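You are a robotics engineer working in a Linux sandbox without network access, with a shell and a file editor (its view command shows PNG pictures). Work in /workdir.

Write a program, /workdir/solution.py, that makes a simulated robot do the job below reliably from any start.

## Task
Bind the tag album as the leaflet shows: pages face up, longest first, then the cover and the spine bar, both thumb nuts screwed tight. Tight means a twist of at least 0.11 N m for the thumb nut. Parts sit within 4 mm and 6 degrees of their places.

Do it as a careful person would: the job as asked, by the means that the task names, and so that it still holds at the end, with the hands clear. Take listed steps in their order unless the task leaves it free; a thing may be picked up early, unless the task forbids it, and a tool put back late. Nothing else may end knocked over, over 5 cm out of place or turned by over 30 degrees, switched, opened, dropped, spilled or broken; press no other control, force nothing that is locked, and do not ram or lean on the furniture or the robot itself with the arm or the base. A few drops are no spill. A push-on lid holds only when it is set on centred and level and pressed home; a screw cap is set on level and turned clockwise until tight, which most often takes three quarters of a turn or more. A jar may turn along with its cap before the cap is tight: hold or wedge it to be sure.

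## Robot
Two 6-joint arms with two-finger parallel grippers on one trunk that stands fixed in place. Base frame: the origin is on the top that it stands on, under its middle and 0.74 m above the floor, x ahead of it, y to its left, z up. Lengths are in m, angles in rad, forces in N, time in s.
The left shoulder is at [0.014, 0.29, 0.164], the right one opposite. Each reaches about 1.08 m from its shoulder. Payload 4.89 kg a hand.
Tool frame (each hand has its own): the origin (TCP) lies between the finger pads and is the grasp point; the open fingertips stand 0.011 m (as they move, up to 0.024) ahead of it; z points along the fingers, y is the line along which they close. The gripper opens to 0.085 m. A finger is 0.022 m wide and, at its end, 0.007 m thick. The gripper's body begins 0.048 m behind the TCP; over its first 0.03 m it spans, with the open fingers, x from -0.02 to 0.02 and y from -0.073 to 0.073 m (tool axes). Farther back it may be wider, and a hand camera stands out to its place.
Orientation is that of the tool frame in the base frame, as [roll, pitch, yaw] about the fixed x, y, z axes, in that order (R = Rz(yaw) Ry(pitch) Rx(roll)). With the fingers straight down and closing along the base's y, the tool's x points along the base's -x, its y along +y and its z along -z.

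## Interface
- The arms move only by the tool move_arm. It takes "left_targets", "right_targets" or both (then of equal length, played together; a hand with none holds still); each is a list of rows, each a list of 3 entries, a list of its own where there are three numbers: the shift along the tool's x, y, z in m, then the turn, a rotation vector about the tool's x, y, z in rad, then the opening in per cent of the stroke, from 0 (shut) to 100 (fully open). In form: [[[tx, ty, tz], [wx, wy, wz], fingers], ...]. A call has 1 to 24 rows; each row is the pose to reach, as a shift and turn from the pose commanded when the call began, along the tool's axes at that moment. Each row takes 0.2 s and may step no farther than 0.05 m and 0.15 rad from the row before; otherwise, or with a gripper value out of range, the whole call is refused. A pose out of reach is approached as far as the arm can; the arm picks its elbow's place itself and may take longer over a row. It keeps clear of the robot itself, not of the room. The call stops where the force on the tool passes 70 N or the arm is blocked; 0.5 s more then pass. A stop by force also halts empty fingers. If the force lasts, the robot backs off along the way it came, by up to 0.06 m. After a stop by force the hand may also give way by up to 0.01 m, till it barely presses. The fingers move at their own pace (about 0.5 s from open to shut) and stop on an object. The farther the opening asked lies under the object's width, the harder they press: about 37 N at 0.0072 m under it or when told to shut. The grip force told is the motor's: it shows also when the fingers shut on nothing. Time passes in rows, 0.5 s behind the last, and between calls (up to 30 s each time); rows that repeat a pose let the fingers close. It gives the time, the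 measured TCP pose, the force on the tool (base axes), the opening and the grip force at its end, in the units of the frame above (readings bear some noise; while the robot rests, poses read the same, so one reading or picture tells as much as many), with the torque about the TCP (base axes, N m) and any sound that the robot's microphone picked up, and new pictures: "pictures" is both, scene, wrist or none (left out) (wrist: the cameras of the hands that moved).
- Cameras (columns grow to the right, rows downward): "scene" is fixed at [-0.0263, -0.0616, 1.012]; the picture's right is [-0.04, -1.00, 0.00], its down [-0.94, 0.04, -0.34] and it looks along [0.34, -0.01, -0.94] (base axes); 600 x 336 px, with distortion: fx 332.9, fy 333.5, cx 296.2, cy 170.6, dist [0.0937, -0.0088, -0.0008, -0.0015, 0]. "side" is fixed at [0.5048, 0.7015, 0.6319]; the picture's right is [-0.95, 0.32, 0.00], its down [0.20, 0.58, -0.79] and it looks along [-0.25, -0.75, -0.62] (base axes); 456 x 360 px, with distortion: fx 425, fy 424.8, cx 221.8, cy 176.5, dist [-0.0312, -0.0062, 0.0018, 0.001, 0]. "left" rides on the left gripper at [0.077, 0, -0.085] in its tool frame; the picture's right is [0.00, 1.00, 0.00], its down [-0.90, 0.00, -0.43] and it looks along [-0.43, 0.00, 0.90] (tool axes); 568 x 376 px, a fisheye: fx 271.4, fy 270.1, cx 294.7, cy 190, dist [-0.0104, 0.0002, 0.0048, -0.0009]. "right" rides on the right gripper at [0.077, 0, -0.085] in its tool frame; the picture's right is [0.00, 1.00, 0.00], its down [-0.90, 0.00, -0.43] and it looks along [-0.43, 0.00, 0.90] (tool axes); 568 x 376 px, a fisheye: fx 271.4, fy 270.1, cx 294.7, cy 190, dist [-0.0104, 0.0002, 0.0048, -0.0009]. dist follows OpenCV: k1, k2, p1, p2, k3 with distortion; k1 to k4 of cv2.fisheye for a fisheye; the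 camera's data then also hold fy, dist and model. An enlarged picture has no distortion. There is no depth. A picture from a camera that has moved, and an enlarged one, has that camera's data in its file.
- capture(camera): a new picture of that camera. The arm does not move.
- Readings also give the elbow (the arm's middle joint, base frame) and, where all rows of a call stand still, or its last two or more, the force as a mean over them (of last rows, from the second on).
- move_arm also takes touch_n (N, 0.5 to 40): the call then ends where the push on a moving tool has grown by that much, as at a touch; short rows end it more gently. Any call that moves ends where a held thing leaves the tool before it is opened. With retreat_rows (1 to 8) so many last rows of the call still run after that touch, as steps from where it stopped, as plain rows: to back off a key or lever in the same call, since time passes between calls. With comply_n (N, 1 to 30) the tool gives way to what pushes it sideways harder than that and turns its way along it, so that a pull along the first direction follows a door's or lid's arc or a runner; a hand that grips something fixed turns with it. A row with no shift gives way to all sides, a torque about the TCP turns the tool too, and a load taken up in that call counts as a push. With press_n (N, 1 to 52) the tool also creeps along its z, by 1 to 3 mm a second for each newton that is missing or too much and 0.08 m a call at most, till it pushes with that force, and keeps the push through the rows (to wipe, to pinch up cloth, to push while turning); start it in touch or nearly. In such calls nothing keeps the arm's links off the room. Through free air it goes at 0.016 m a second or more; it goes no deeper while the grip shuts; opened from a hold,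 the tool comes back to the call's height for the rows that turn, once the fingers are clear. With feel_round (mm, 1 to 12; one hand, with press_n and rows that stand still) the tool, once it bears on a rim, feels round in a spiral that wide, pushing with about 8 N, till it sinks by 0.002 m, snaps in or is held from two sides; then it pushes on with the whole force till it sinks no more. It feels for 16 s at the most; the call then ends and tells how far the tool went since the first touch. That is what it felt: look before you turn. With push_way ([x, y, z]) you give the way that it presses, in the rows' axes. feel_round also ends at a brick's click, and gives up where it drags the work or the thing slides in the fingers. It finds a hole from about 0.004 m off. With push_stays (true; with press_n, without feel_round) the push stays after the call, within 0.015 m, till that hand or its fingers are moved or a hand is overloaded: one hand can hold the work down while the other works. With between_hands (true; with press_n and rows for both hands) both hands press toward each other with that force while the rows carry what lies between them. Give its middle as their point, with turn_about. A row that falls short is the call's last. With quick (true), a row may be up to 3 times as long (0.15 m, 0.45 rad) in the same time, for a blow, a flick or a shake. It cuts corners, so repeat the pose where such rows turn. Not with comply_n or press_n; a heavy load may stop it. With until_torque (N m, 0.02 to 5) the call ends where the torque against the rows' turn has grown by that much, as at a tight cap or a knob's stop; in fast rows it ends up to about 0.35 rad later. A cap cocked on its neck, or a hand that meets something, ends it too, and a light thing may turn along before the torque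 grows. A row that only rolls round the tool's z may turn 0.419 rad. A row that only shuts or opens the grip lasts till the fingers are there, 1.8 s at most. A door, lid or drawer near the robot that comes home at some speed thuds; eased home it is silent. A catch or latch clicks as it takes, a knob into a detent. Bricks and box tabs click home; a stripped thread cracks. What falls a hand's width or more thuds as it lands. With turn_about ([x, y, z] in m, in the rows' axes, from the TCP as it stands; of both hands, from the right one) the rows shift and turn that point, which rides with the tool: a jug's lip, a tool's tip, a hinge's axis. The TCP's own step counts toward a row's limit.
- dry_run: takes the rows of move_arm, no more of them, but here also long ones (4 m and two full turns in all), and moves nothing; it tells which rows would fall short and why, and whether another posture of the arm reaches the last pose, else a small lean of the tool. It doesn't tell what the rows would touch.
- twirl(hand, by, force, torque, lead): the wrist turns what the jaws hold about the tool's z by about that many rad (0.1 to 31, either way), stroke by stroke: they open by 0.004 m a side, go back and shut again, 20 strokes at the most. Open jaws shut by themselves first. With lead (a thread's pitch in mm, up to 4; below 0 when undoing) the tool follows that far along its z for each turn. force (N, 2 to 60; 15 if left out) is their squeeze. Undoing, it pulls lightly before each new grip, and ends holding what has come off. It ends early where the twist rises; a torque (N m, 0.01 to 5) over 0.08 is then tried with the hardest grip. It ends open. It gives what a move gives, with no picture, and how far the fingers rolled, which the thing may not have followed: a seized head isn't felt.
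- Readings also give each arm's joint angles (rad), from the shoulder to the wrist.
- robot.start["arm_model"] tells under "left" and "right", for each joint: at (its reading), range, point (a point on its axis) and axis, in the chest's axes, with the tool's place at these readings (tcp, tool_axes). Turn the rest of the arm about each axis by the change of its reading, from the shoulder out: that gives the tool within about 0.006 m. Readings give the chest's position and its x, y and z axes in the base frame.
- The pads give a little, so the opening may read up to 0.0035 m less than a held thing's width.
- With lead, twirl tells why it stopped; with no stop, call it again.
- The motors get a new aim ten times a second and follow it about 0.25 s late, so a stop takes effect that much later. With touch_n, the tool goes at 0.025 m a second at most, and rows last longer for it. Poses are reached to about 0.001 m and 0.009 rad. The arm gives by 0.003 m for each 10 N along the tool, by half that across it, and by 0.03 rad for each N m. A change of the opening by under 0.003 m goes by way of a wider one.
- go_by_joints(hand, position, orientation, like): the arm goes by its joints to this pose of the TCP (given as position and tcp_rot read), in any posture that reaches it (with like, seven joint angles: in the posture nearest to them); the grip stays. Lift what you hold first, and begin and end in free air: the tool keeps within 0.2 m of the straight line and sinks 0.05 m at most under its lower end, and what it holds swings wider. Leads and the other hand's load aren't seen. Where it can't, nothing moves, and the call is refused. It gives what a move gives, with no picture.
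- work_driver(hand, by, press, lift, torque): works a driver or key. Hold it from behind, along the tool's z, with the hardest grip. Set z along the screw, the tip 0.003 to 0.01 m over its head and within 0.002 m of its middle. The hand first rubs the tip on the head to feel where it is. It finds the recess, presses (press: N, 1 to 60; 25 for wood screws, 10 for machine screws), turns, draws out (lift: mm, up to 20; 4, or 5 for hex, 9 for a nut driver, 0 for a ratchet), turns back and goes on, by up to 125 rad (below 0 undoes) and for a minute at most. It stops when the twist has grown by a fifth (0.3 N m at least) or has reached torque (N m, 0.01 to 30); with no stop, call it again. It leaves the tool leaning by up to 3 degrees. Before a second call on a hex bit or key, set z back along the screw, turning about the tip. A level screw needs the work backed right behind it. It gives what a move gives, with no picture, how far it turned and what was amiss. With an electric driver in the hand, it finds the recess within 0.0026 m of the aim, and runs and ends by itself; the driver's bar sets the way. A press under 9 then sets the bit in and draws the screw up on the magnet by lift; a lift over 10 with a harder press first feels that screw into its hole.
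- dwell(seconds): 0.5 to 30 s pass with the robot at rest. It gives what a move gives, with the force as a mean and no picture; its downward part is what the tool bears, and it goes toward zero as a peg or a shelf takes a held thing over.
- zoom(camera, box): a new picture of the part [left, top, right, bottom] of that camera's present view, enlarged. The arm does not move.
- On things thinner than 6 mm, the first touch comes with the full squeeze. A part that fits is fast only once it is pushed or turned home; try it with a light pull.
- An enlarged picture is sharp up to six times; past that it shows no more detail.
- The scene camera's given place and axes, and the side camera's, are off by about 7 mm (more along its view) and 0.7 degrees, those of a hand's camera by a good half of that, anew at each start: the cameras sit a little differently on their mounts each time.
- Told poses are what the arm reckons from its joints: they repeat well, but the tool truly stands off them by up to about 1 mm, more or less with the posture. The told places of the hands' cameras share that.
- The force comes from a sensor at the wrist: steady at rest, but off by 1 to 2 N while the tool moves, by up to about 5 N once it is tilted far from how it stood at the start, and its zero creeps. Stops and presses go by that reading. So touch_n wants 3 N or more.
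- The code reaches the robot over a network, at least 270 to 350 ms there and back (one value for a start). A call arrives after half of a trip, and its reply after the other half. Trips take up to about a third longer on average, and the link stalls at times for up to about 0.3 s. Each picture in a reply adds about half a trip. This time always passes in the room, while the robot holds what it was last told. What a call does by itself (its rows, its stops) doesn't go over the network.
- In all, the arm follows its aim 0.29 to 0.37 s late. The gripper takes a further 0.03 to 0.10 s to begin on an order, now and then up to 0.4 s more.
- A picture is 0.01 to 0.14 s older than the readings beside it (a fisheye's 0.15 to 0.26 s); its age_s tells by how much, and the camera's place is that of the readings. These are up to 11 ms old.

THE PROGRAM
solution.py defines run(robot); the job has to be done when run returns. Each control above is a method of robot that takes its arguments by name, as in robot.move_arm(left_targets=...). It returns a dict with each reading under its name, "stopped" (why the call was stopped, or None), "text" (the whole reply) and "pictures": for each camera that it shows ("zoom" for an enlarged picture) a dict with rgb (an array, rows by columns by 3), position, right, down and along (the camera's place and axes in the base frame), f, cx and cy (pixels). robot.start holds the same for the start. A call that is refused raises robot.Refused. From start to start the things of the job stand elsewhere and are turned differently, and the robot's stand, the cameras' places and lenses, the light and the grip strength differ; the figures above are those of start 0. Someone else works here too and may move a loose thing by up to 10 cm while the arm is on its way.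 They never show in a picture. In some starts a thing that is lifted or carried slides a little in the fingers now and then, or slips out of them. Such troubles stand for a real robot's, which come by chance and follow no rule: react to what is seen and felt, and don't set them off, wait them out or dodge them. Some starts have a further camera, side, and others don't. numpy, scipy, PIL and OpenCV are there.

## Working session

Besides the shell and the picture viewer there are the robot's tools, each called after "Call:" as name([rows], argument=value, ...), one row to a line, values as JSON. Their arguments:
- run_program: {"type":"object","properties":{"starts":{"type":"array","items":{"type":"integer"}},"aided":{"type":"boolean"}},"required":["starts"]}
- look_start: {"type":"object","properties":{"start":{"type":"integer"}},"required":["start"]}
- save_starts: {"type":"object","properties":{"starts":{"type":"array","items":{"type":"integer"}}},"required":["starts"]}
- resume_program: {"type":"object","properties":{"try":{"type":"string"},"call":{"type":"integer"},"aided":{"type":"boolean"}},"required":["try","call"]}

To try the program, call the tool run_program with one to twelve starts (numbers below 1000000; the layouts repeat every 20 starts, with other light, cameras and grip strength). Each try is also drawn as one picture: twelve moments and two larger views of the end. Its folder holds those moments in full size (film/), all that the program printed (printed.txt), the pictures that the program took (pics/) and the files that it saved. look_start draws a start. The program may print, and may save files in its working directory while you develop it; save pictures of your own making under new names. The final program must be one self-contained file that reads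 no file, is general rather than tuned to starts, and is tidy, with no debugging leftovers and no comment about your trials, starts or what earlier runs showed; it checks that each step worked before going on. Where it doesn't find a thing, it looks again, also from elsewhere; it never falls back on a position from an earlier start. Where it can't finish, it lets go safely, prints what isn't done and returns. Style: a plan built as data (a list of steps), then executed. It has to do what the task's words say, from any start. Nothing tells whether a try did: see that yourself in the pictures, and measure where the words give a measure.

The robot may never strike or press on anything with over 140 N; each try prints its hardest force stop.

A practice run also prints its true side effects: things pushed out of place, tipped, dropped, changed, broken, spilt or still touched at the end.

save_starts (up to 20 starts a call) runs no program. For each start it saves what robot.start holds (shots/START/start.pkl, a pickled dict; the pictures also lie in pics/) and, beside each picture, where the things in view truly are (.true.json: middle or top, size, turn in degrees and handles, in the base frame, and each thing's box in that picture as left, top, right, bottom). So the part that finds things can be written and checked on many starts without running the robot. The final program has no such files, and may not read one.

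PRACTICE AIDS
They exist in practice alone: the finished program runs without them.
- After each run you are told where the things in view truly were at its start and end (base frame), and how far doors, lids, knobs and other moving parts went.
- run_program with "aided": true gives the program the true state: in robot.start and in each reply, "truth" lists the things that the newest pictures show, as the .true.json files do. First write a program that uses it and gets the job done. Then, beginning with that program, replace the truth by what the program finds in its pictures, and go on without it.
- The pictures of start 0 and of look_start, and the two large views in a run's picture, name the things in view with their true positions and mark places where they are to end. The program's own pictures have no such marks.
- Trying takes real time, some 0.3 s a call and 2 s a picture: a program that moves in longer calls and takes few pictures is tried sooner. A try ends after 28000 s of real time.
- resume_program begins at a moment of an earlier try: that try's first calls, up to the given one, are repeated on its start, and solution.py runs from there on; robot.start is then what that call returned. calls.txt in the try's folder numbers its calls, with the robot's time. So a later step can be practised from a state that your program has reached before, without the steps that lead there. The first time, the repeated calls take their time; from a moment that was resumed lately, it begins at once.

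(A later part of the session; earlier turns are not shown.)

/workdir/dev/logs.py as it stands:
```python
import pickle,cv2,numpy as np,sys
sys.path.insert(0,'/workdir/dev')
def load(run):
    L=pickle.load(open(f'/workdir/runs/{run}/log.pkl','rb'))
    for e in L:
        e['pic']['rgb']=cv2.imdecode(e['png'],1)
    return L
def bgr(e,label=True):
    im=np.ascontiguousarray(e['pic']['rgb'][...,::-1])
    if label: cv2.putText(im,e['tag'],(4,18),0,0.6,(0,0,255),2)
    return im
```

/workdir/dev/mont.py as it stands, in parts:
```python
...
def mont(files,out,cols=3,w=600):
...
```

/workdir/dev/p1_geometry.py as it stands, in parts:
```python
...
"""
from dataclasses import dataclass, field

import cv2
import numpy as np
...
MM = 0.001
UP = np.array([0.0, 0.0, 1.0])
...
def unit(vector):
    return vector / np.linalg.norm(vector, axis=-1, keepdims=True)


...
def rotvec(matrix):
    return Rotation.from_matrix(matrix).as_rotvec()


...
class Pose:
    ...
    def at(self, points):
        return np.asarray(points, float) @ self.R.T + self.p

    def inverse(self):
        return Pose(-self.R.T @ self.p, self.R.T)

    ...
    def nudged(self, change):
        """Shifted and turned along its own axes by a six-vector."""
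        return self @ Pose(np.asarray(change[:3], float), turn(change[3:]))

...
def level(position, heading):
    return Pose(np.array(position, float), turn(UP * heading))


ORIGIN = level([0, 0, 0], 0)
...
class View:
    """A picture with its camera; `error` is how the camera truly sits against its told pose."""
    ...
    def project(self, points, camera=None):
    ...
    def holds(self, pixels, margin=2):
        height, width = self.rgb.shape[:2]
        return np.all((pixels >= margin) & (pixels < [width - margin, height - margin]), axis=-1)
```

View /tmp/m1.png

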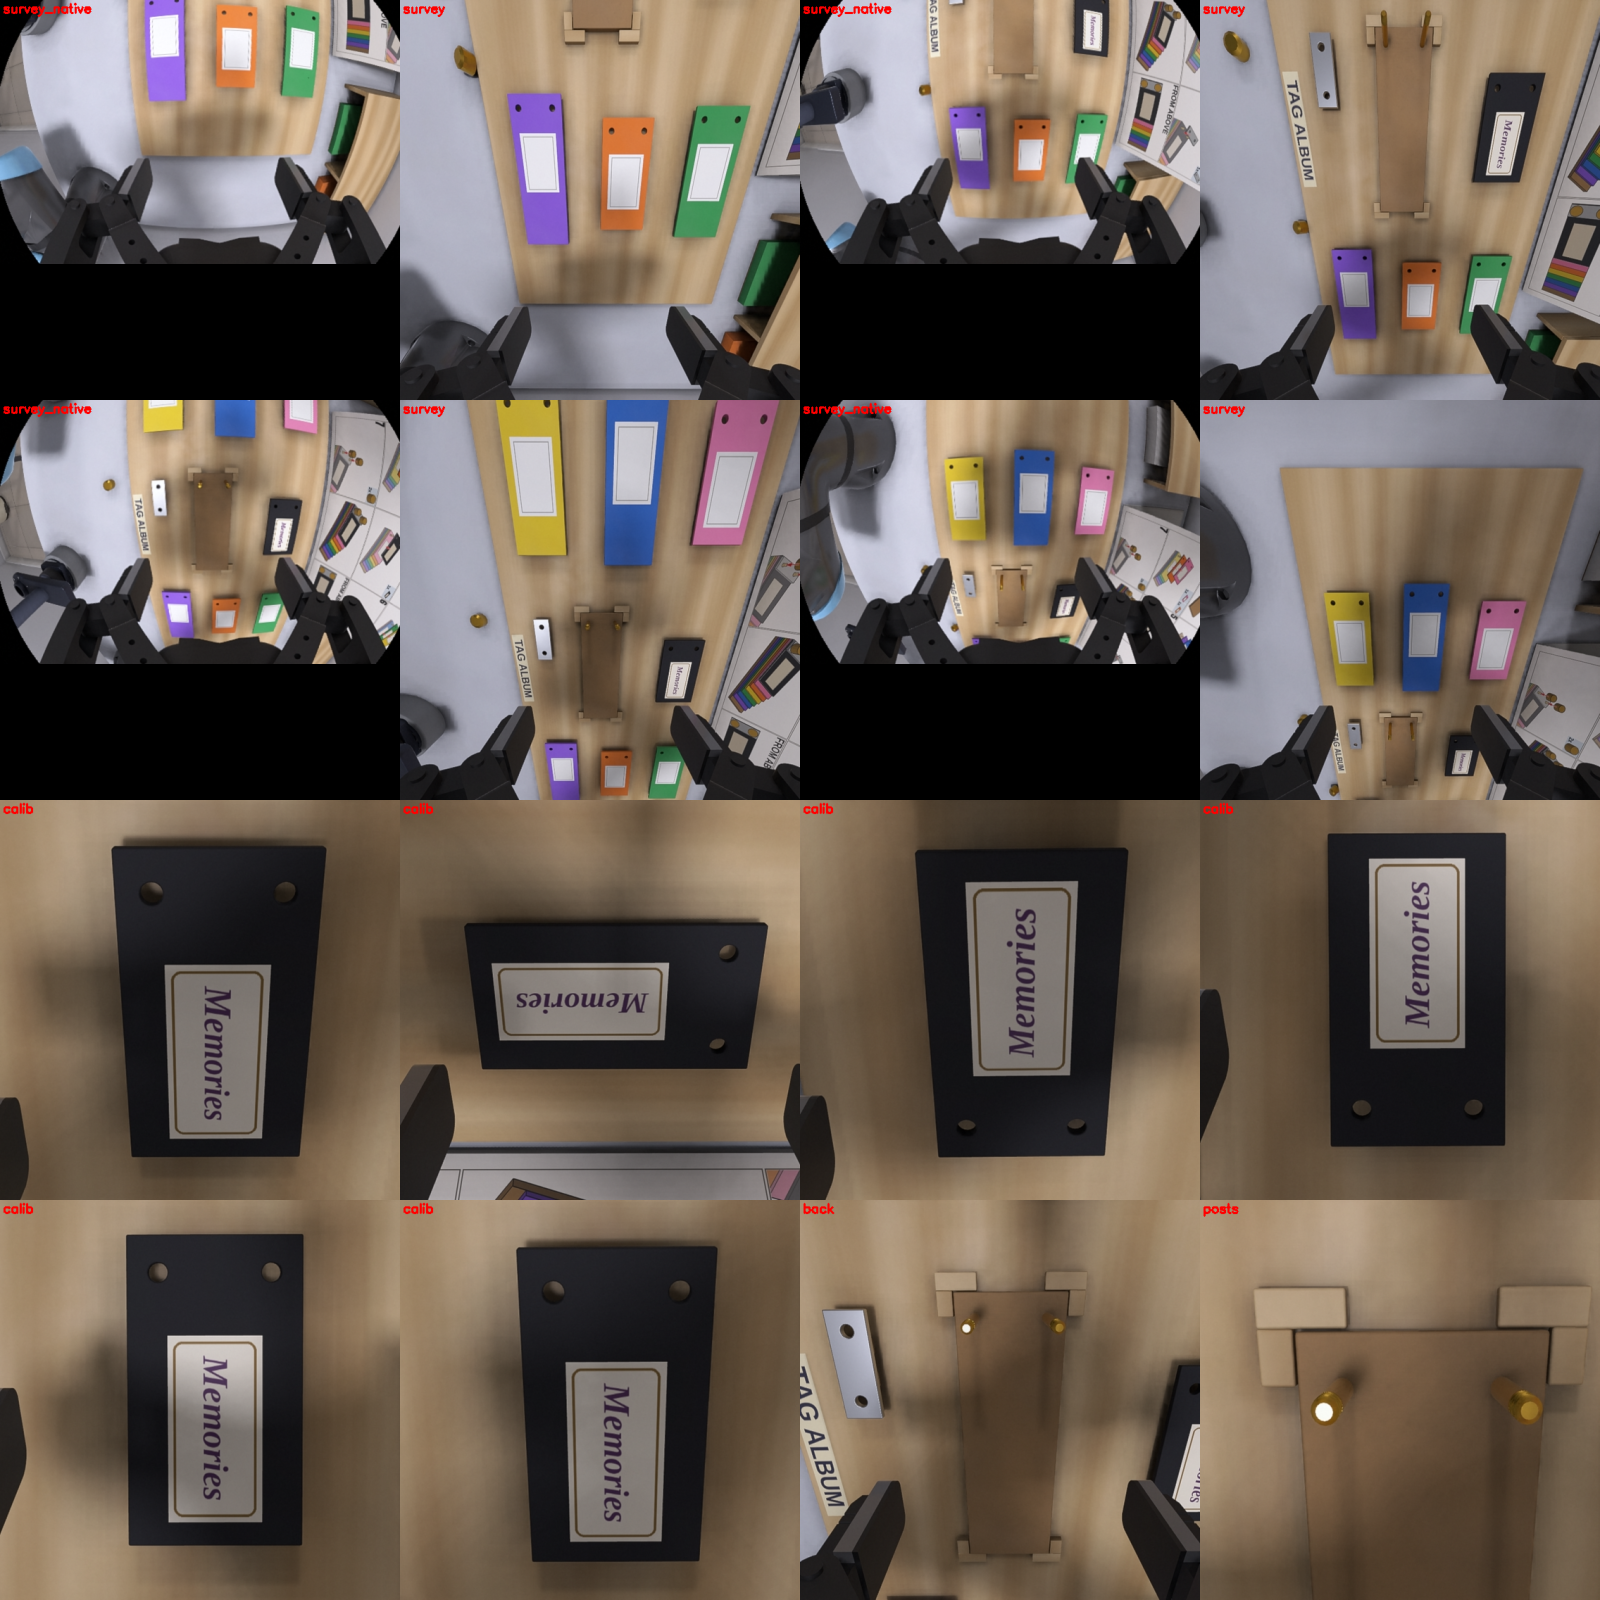

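```bash
cd /workdir && python3 - <<'EOF'
import sys; sys.path.insert(0,'dev')
from logs import *; from mont import mont
L=load('011_start6')
mont([bgr(L[i]) for i in [16,17,19,20,31,32,34,35,51,52,54,55,64,65,67,68,69,70,71,72]],'/tmp/m1.png',4,380)
EOF
```

```text
(no output)
```

View /tmp/m1.png

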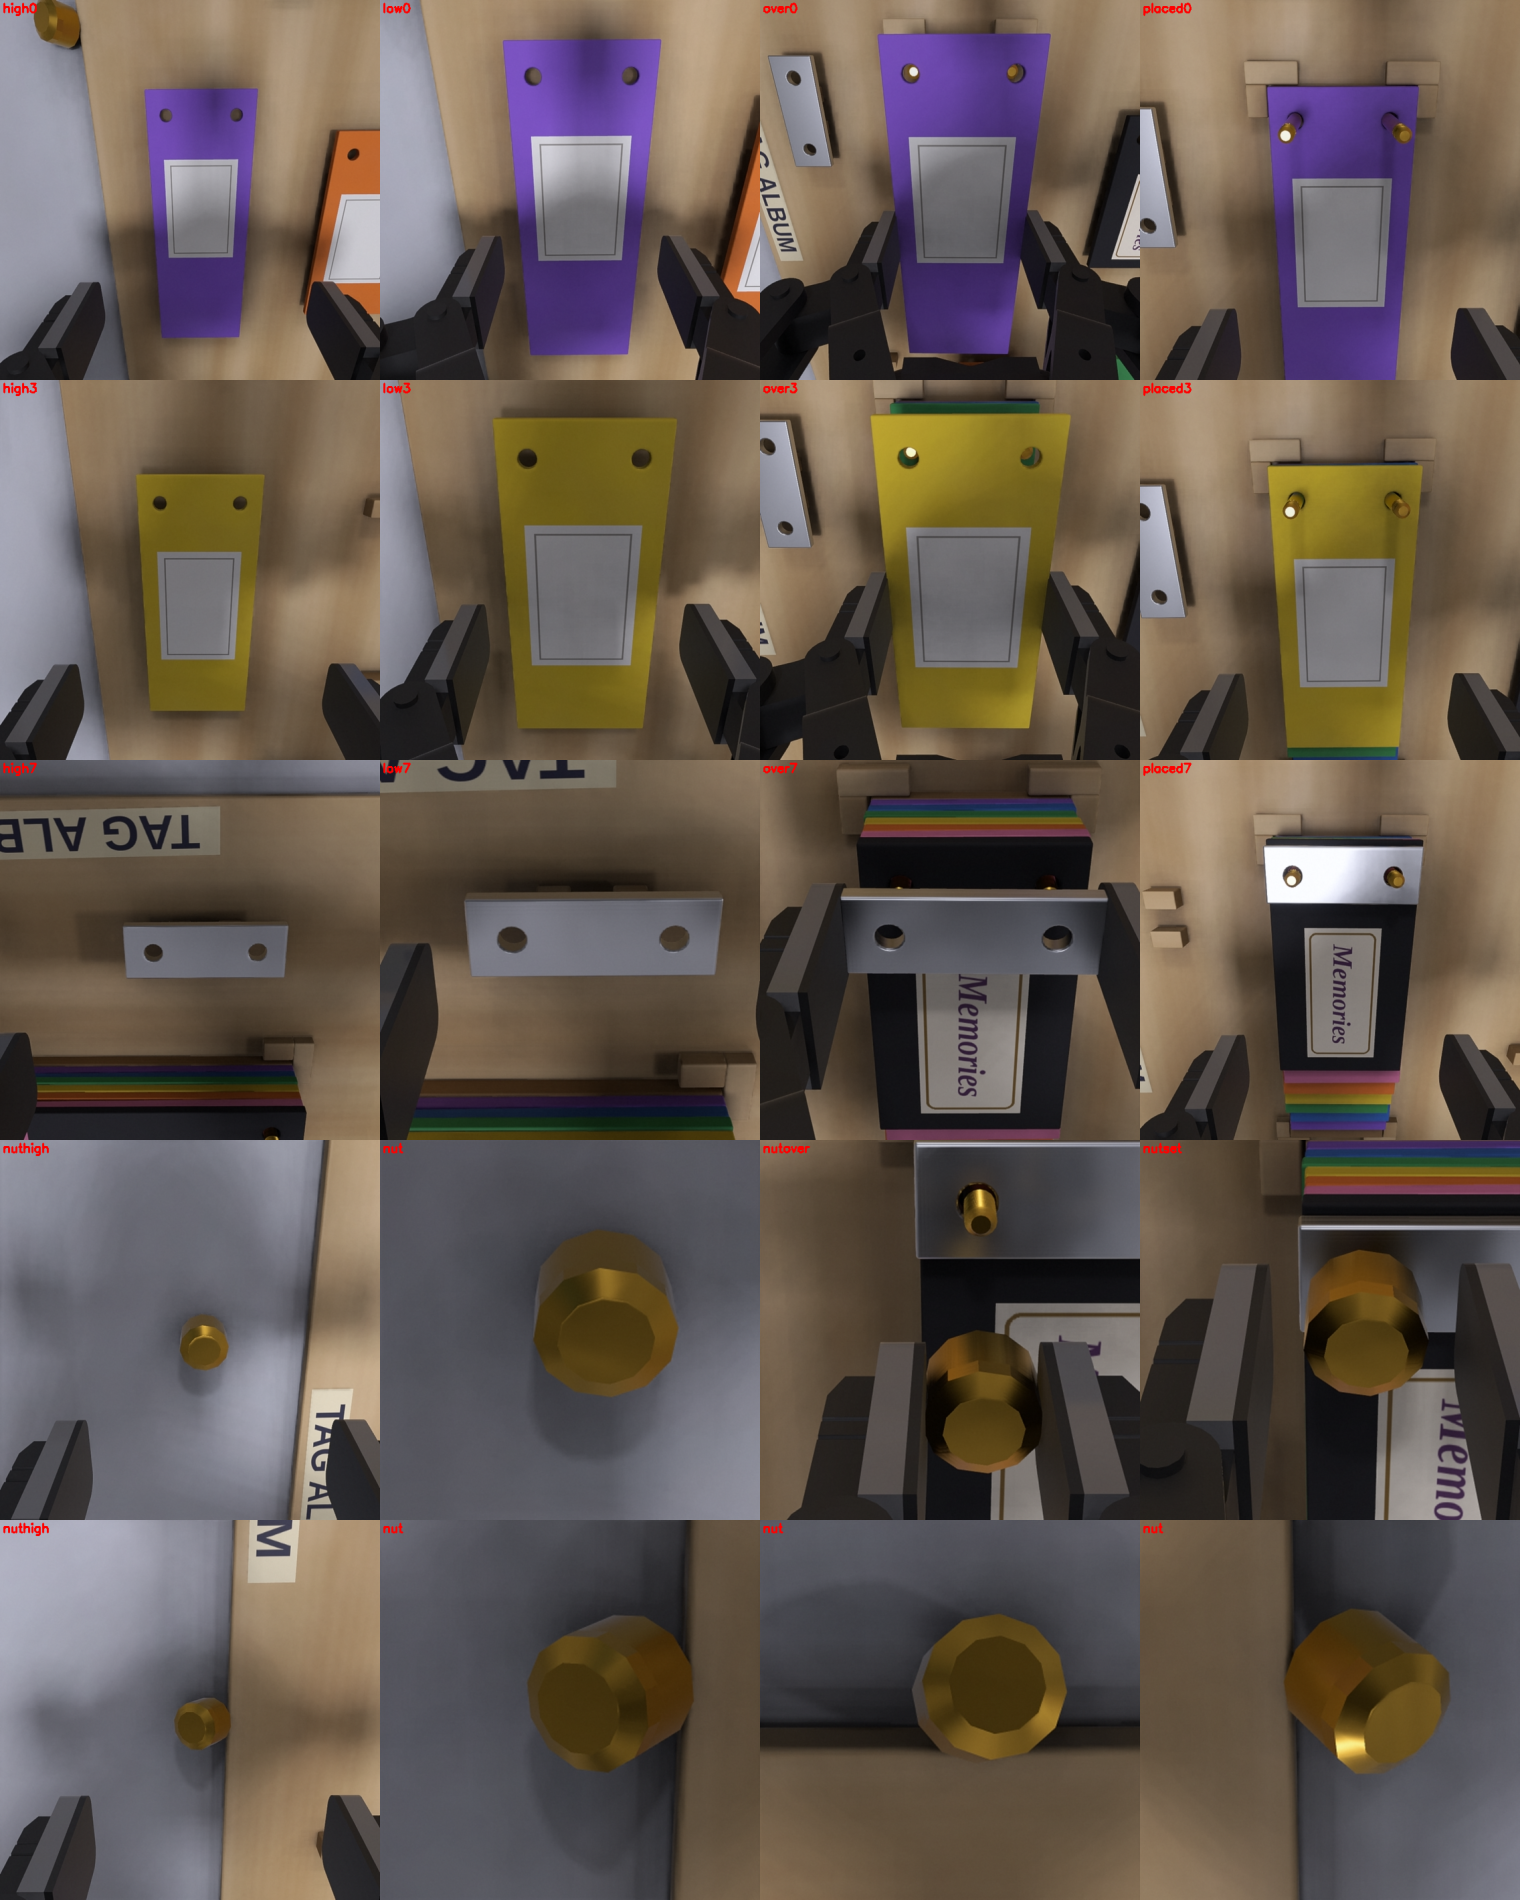

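```bash
cd /workdir && cat > dev/p2a_fit.py <<'EOF'


# ---------------------------------------------------------------- edge models and their fit

def circle(radius, z, y=0.0, sides=24):
    angles = np.arange(sides) * 2 * np.pi / sides
    return np.column_stack([radius * np.cos(angles), y + radius * np.sin(angles), np.full(sides, z)])


def rectangle(low, high, width, z):
    return np.array([[high, -width / 2, z], [high, width / 2, z], [low, width / 2, z], [low, -width / 2, z]])


def segments(starts, spans, one_face, other_face):
    """Edge samples as rows of (point, tangent, normal of one face, normal of the other)."""
    samples = []
    for start, span, one, other in zip(*np.broadcast_arrays(starts, spans, one_face, other_face)):
        count = int(np.linalg.norm(span) / (1.5 * MM)) + 1
        samples += [[start + span * (k + 0.5) / count, unit(span), one, other] for k in range(count)]
    return np.array(samples)


def drawn(ring, face=UP):
    """A closed line that shows whenever its face does."""
    return segments(ring, np.roll(ring, -1, axis=0) - ring, face, np.zeros(3))


def solid(*rings):
    """The edges of a body given by its sections from the bottom up; clockwise ones make a hole."""
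    rings = np.array(rings)
    along, up = np.roll(rings, -1, axis=1) - rings, np.diff(rings, axis=0)
    walls = unit(np.cross(along[:-1], up))
    faces = [-UP, *walls, UP]
    edges = [segments(rings[k], along[k], faces[k], faces[k + 1]) for k in range(len(rings))]
    edges += [segments(rings[k], up[k], walls[k], np.roll(walls[k], 1, axis=0)) for k in range(len(walls))]
    return np.concatenate(edges)


def edge_profiles(edges, pose, view, reach):
    """For the edges that show: their points, pixels, normals and the edge strength across them."""
    points = pose.at(edges[:, 0])
    facing = np.einsum("nfk,nk->nf", edges[:, 2:] @ pose.R.T, view.camera.p - points) > 0
    pixels = view.project(points)
    shown = (facing[:, 0] != facing[:, 1]) & view.holds(pixels) & ~view.hidden(points)
    if shown.sum() < 8:
        return None
    points, pixels = points[shown], pixels[shown]
    tangents = unit(view.project(points + 0.1 * MM * edges[shown, 1] @ pose.R.T) - pixels)
    normals = tangents[:, ::-1] * [1, -1]
    scale = view.data["f"] / np.mean(view.camera.inverse().at(points)[:, 2])
    width = max(reach * scale, 1.2)
    offsets = np.arange(-np.ceil(2 * width) - 1, np.ceil(2 * width) + 2)
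    probes = (pixels[:, None] + offsets[:, None] * normals[:, None]).astype(np.float32)
    slopes = np.stack([cv2.remap(image, probes, None, cv2.INTER_LINEAR) for image in view.slopes], axis=-1)
    across, along = (np.linalg.norm(np.einsum("nock,nk->noc", slopes, axis), axis=-1) for axis in (normals, tangents))
    return edges[shown, 0], pixels, normals, offsets, width, np.maximum(across - along, 0)


def nearest_edges(edges, pose, view, reach):
    """Matches each shown sample with a nearby edge: (points, pixels found, normals, weights, width)."""
    profiles = edge_profiles(edges, pose, view, reach)
    if profiles is None:
        return None
    points, pixels, normals, offsets, width, strength = profiles
    before, middle, after = strength[:, :-2], strength[:, 1:-1], strength[:, 2:]
    peak = (middle > before) & (middle >= after)
    places = offsets[1:-1] + peak * 0.5 * (after - before) / np.maximum(2 * middle - before - after, 1e-9)
    worth = peak * middle ** 2 / (middle ** 2 + view.faint ** 2) * np.exp(-0.5 * (places / width) ** 2)
    best = np.arange(len(points)), np.argmax(worth * middle ** 0.25, axis=1)
    return points, pixels + places[best][:, None] * normals, normals, worth[best], width


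def fit(edges, views, guess, reach=3 * MM, slack=(0.02,) * 3 + (0.3,) * 3):
    """The pose near the guess that lays the edges on those in the views, and the share that agrees.

    `slack` is how far the guess may be off along and about the model's own axes.
    """
    pose, support = guess, 0.0
    for span in np.r_[np.geomspace(reach, 0.4 * MM, 7), [0.3 * MM] * 3]:
        off = guess.inverse() @ pose
        rows, values = [np.diag(1 / np.array(slack))], [-np.r_[off.p, rotvec(off.R)] / slack]
        weights = []
        for view in views:
            found = nearest_edges(edges, pose, view, span)
            if found is None:
                continue
            points, targets, normals, weight, width = found
            local = np.concatenate([np.broadcast_to(np.eye(3), (len(points), 3, 3)),
                                    np.cross(np.eye(3), points[:, None])], axis=1)
            pixels = view.project(pose.at(points))
            moved = (view.project(pose.at(points[:, None] + 1e-5 * local)) - pixels[:, None]) / 1e-5
            gain = np.sqrt(weight) / (2 * width)
            rows.append(np.einsum("npk,nk->np", moved, normals) * gain[:, None])
            values.append(np.sum((targets - pixels) * normals, axis=1) * gain)
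            weights.append(weight)
        if not weights:
            return guess, 0.0
        pose = pose.nudged(np.linalg.lstsq(np.concatenate(rows), np.concatenate(values), rcond=None)[0])
        support = float(np.mean(np.concatenate(weights)))
    return pose, support
EOF
python3 - <<'EOF'
import re
s=open('/workdir/dev/p1_geometry.py').read()
s=s.replace("from dataclasses import dataclass, field\n","from dataclasses import dataclass, field\nfrom functools import cached_property\n")
s+='''
    def hidden(self, points):
        return np.zeros(len(points), bool)

    @cached_property
    def slopes(self):
        """Colour gradients along the columns and the rows, against the brightness around."""
        image = cv2.GaussianBlur(self.rgb.astype(np.float32), (0, 0), 1.0)
        grey = image.mean(axis=2, keepdims=True)
        image = (2 * image - grey) / (cv2.GaussianBlur(grey, (0, 0), 15)[..., None] + 20)
        return [cv2.Sobel(image, -1, dx, 1 - dx, scale=1 / 8) for dx in (1, 0)]

    @cached_property
    def faint(self):
        """The edge strength that hardly stands out from the grain."""
        return 0.015 + 3 * float(np.median(np.linalg.norm(self.slopes[0], axis=-1)))
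'''
open('/workdir/dev/p1_geometry.py','w').write(s)
EOF
cat > dev/lab.py <<'EOF'
import sys,glob; sys.path.insert(0,'/workdir/dev')
from logs import *; from mont import mont
for f in sorted(glob.glob('/workdir/dev/p[12]*.py')): exec(compile(open(f).read(),f,'exec'))
np.set_printoptions(precision=4,suppress=True,linewidth=170)
def view(e,err=None):
    v=View(e['pic'],err or ORIGIN,Pose(*e['tool'])); v.width=e['width']; return v
def draw(v,edges,pose,im=None,col=(0,255,0),k=2):
    if im is None: im=cv2.resize(np.ascontiguousarray(v.rgb[...,::-1]),None,fx=k,fy=k,interpolation=cv2.INTER_CUBIC)
    r=nearest_edges(edges,pose,v,0.3*MM)
    if r is None: return im
    for p,w in zip(v.project(pose.at(r[0])),r[3]):
        cv2.circle(im,tuple(int(x) for x in np.round(((p+0.5)*k-0.5)*16)),20,col if w>0.4 else (0,0,255),-1,cv2.LINE_AA,4)
    return im
def things(e,name,size=None): return [t for t in e['truth'] if t['name']==name and (size is None or t['size'][0]==size)]
def show(P): return f"{(P.p*1000).round(2)} hd {np.degrees(P.heading):.2f} n {np.degrees(P.R[:2,2]).round(2)}"
EOF
python3 - <<'EOF'
exec(open('/workdir/dev/lab.py').read())
import time
L=load('011_start6')
def plate(length,label):
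    body=solid(rectangle(0.012-length,0.012,0.056,-0.004),rectangle(0.012-length,0.012,0.056,0))
    holes=[solid(circle(0.003,-0.004,y)[::-1],circle(0.003,0,y)[::-1]) for y in(-0.018,0.018)]
    return np.concatenate([body]+holes+([drawn(rectangle(*label,0))] if label else []))
E=plate(0.1,None)
ims=[]
for e in L[8:14]:
    v=view(e); t=time.time()
    P,s=fit(E,[v],level([0.44,0.095+0.038,0.021],np.pi/2),reach=5*MM)
    print(show(P),round(s,2),round(v.faint,3),round(time.time()-t,2)); ims.append(draw(v,E,P))
mont(ims,'/tmp/m1.png',3,600)
EOF
```

```text
[444.15 133.88  14.68] hd 89.99 n [0.09 0.12] 0.92 0.032 0.07
[437.91 136.64  14.51] hd 90.10 n [0.33 0.01] 0.88 0.028 0.06
[435.06 130.51  14.57] hd 90.05 n [-0.01 -0.01] 0.87 0.033 0.06
[436.36 134.88   3.77] hd 88.68 n [-1.73 11.75] 0.52 0.032 0.06
[444.03 135.97  15.84] hd 90.07 n [0.03 0.09] 0.95 0.032 0.06
[444.01 133.47  14.51] hd 90.02 n [0.05 0.12] 0.93 0.031 0.06
```

View /tmp/m1.png

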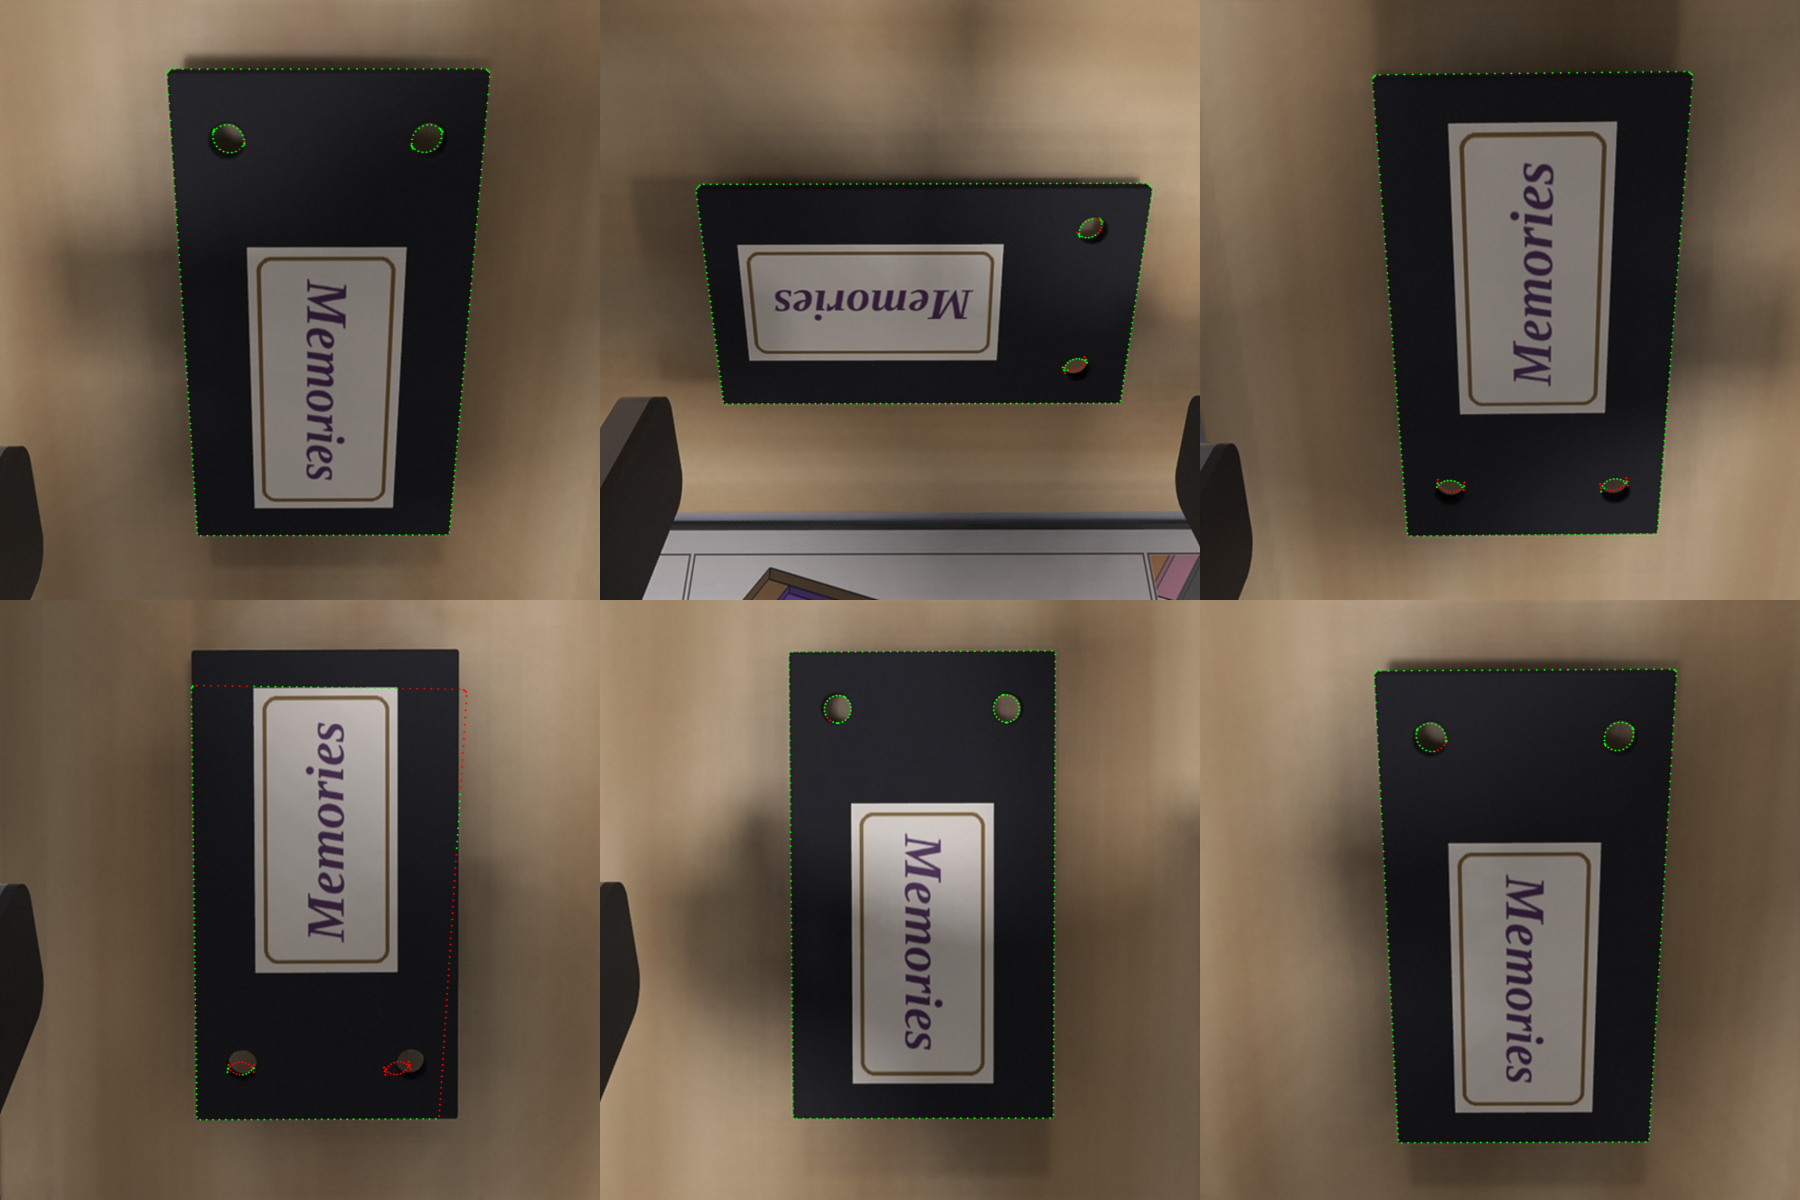

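```bash
cd /workdir && cat > /tmp/q.py <<'EOF'
exec(open('/workdir/dev/lab.py').read())
import time
def channels(rgb):
    image = cv2.GaussianBlur(rgb.astype(np.float32), (0, 0), 1.0)
    r, g, b = np.moveaxis(np.log(image + 12), -1, 0)
    return [np.log(image.min(axis=2)+12)/2, np.log(image.max(axis=2)+12)/1.5, r - g, g - b, r - b]
def quads(v):
    found=[]
    for ch in channels(v.rgb):
        for lv in np.arange(*np.percentile(ch,[0.1,99.9]),0.05):
            for mask in (ch>lv, ch<lv):
                for c in cv2.findContours(mask.astype(np.uint8),cv2.RETR_CCOMP,cv2.CHAIN_APPROX_SIMPLE)[0]:
                    if len(c)<4: continue
                    a=cv2.contourArea(c,True)
                    if a>-400: continue
                    hull=cv2.convexHull(c)
                    if -a<0.8*cv2.contourArea(hull): continue
                    q=cv2.approxPolyN(hull,4) if hasattr(cv2,'approxPolyN') else None
                    q=q.reshape(-1,2).astype(np.float32)
                    if len(q)==4 and -a>0.85*cv2.contourArea(q) and v.holds(q).all():
                        if not any(np.abs(np.sort(q,0)-np.sort(p,0)).max()<3 for p in found): found.append(q)
    return found
print(cv2.__version__,hasattr(cv2,'approxPolyN'))
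ims=[]
for run,idx in (('011_start6',[3,5,7,14,51,55]),('011_start10',[3,5,7,14,40,50])):
    L=load(run)
    for i in idx:
        v=view(L[i]); t=time.time(); Q=quads(v); print(i,len(Q),time.time()-t)
        im=bgr(L[i])
        for q in Q: cv2.polylines(im,[q.astype(np.int32)],True,(0,255,0),1)
        ims.append(im)
mont(ims,'/tmp/m1.png',4,480)
EOF
python3 /tmp/q.py
```

```text
4.12.0 True
3 84 0.27025485038757324
5 78 0.24222946166992188
7 41 0.17213225364685059
14 15 0.14094948768615723
51 45 0.1477804183959961
55 80 0.16204428672790527
3 104 0.2774679660797119
5 67 0.23495817184448242
7 53 0.17766165733337402
14 5 0.15013957023620605Traceback (most recent call last):
  File "/tmp/q.py", line 28, in <module>
    v=view(L[i]); t=time.time(); Q=quads(v); print(i,len(Q),time.time()-t)
                                   ~~~~~^^^
  File "/tmp/q.py", line 18, in quads
    q=cv2.approxPolyN(hull,4) if hasattr(cv2,'approxPolyN') else None
      ~~~~~~~~~~~~~~~^^^^^^^^
cv2.error: OpenCV(4.12.0) /io/opencv/modules/imgproc/src/approx.cpp:987: error: (-215:Assertion failed) (curve.cols == 1 && curve.rows >= nsides) || (curve.rows == 1 && curve.cols >= nsides) in function 'approxPolyN'
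```

View /tmp/m1.png

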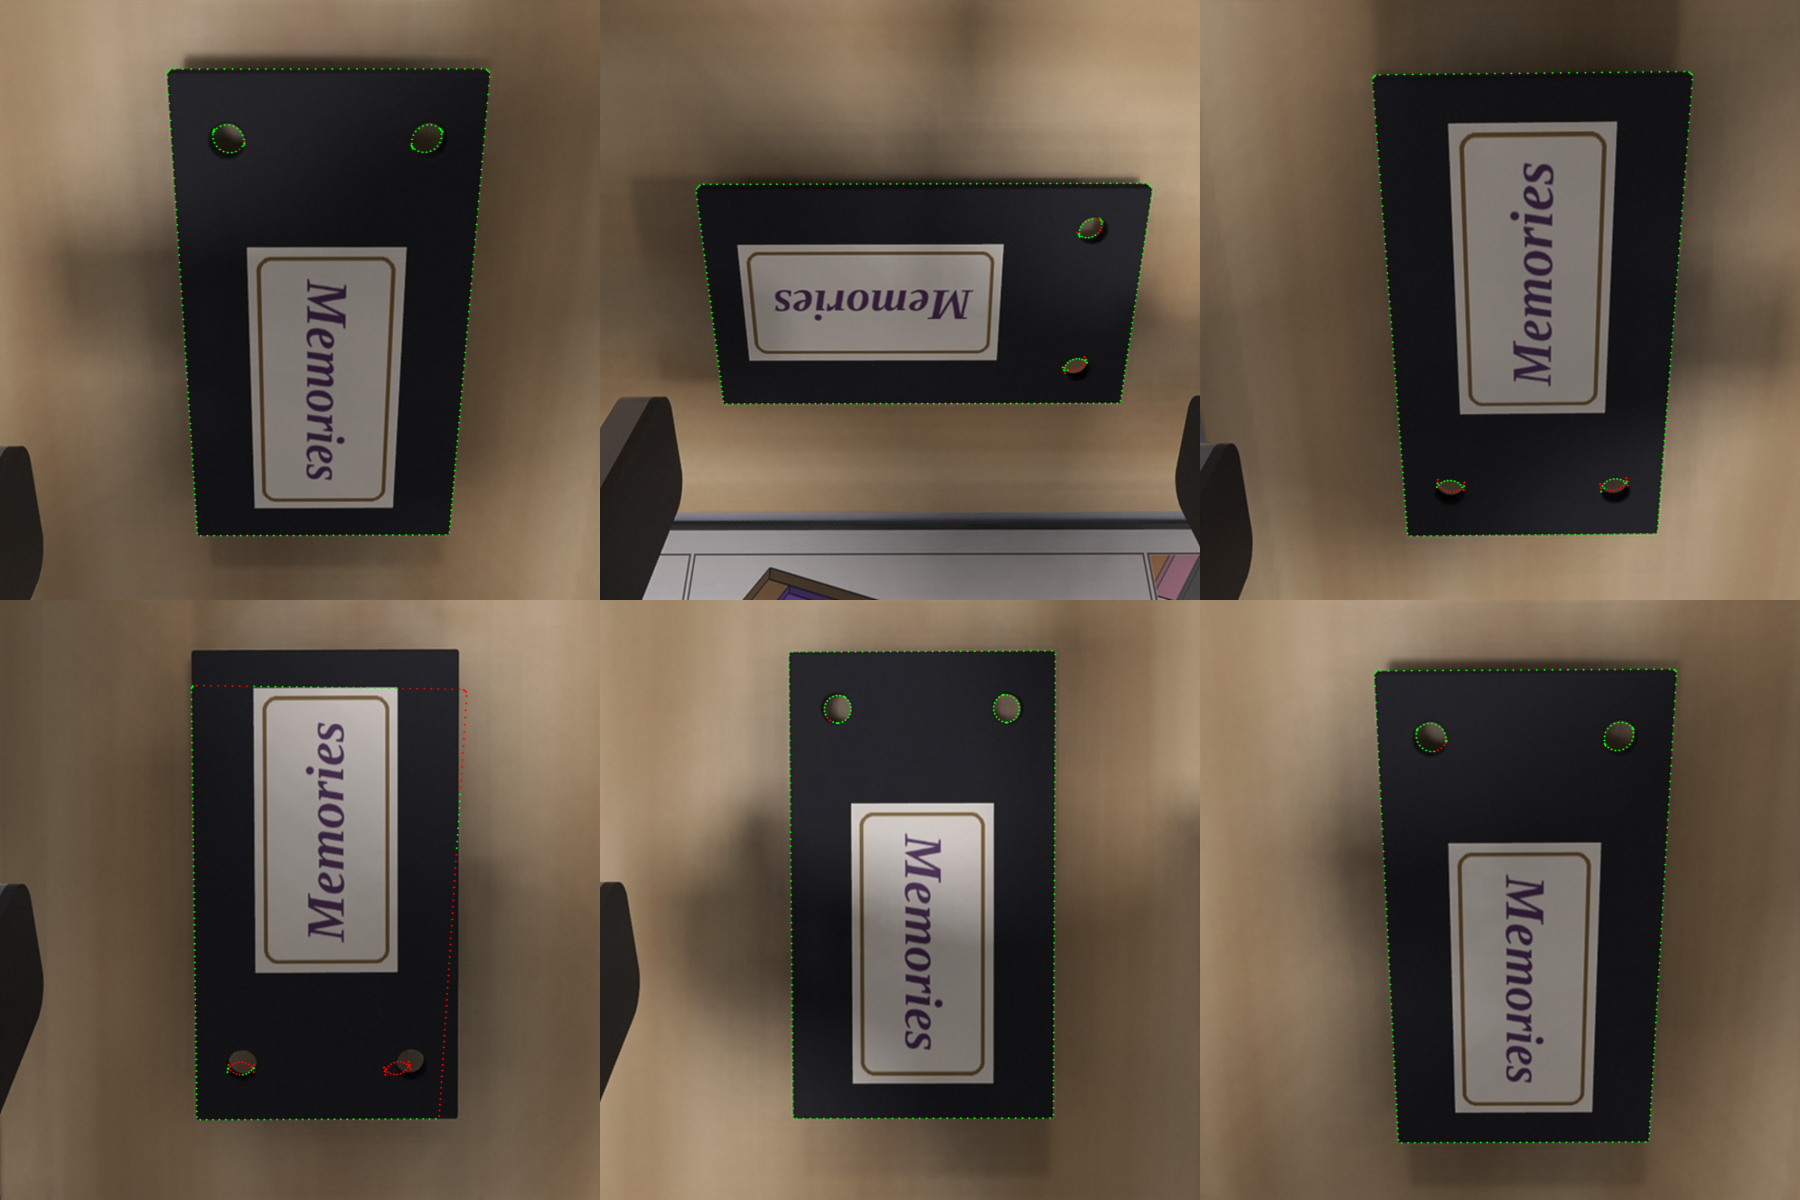

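```bash
cd /workdir && sed -i 's/if -a<0.8\*cv2.contourArea(hull): continue/if len(hull)<4 or -a<0.8*cv2.contourArea(hull): continue/' /tmp/q.py && python3 /tmp/q.py | tail -3
```

```text
14 5 0.1303544044494629
40 59 0.1504967212677002
50 54 0.14638876914978027
```

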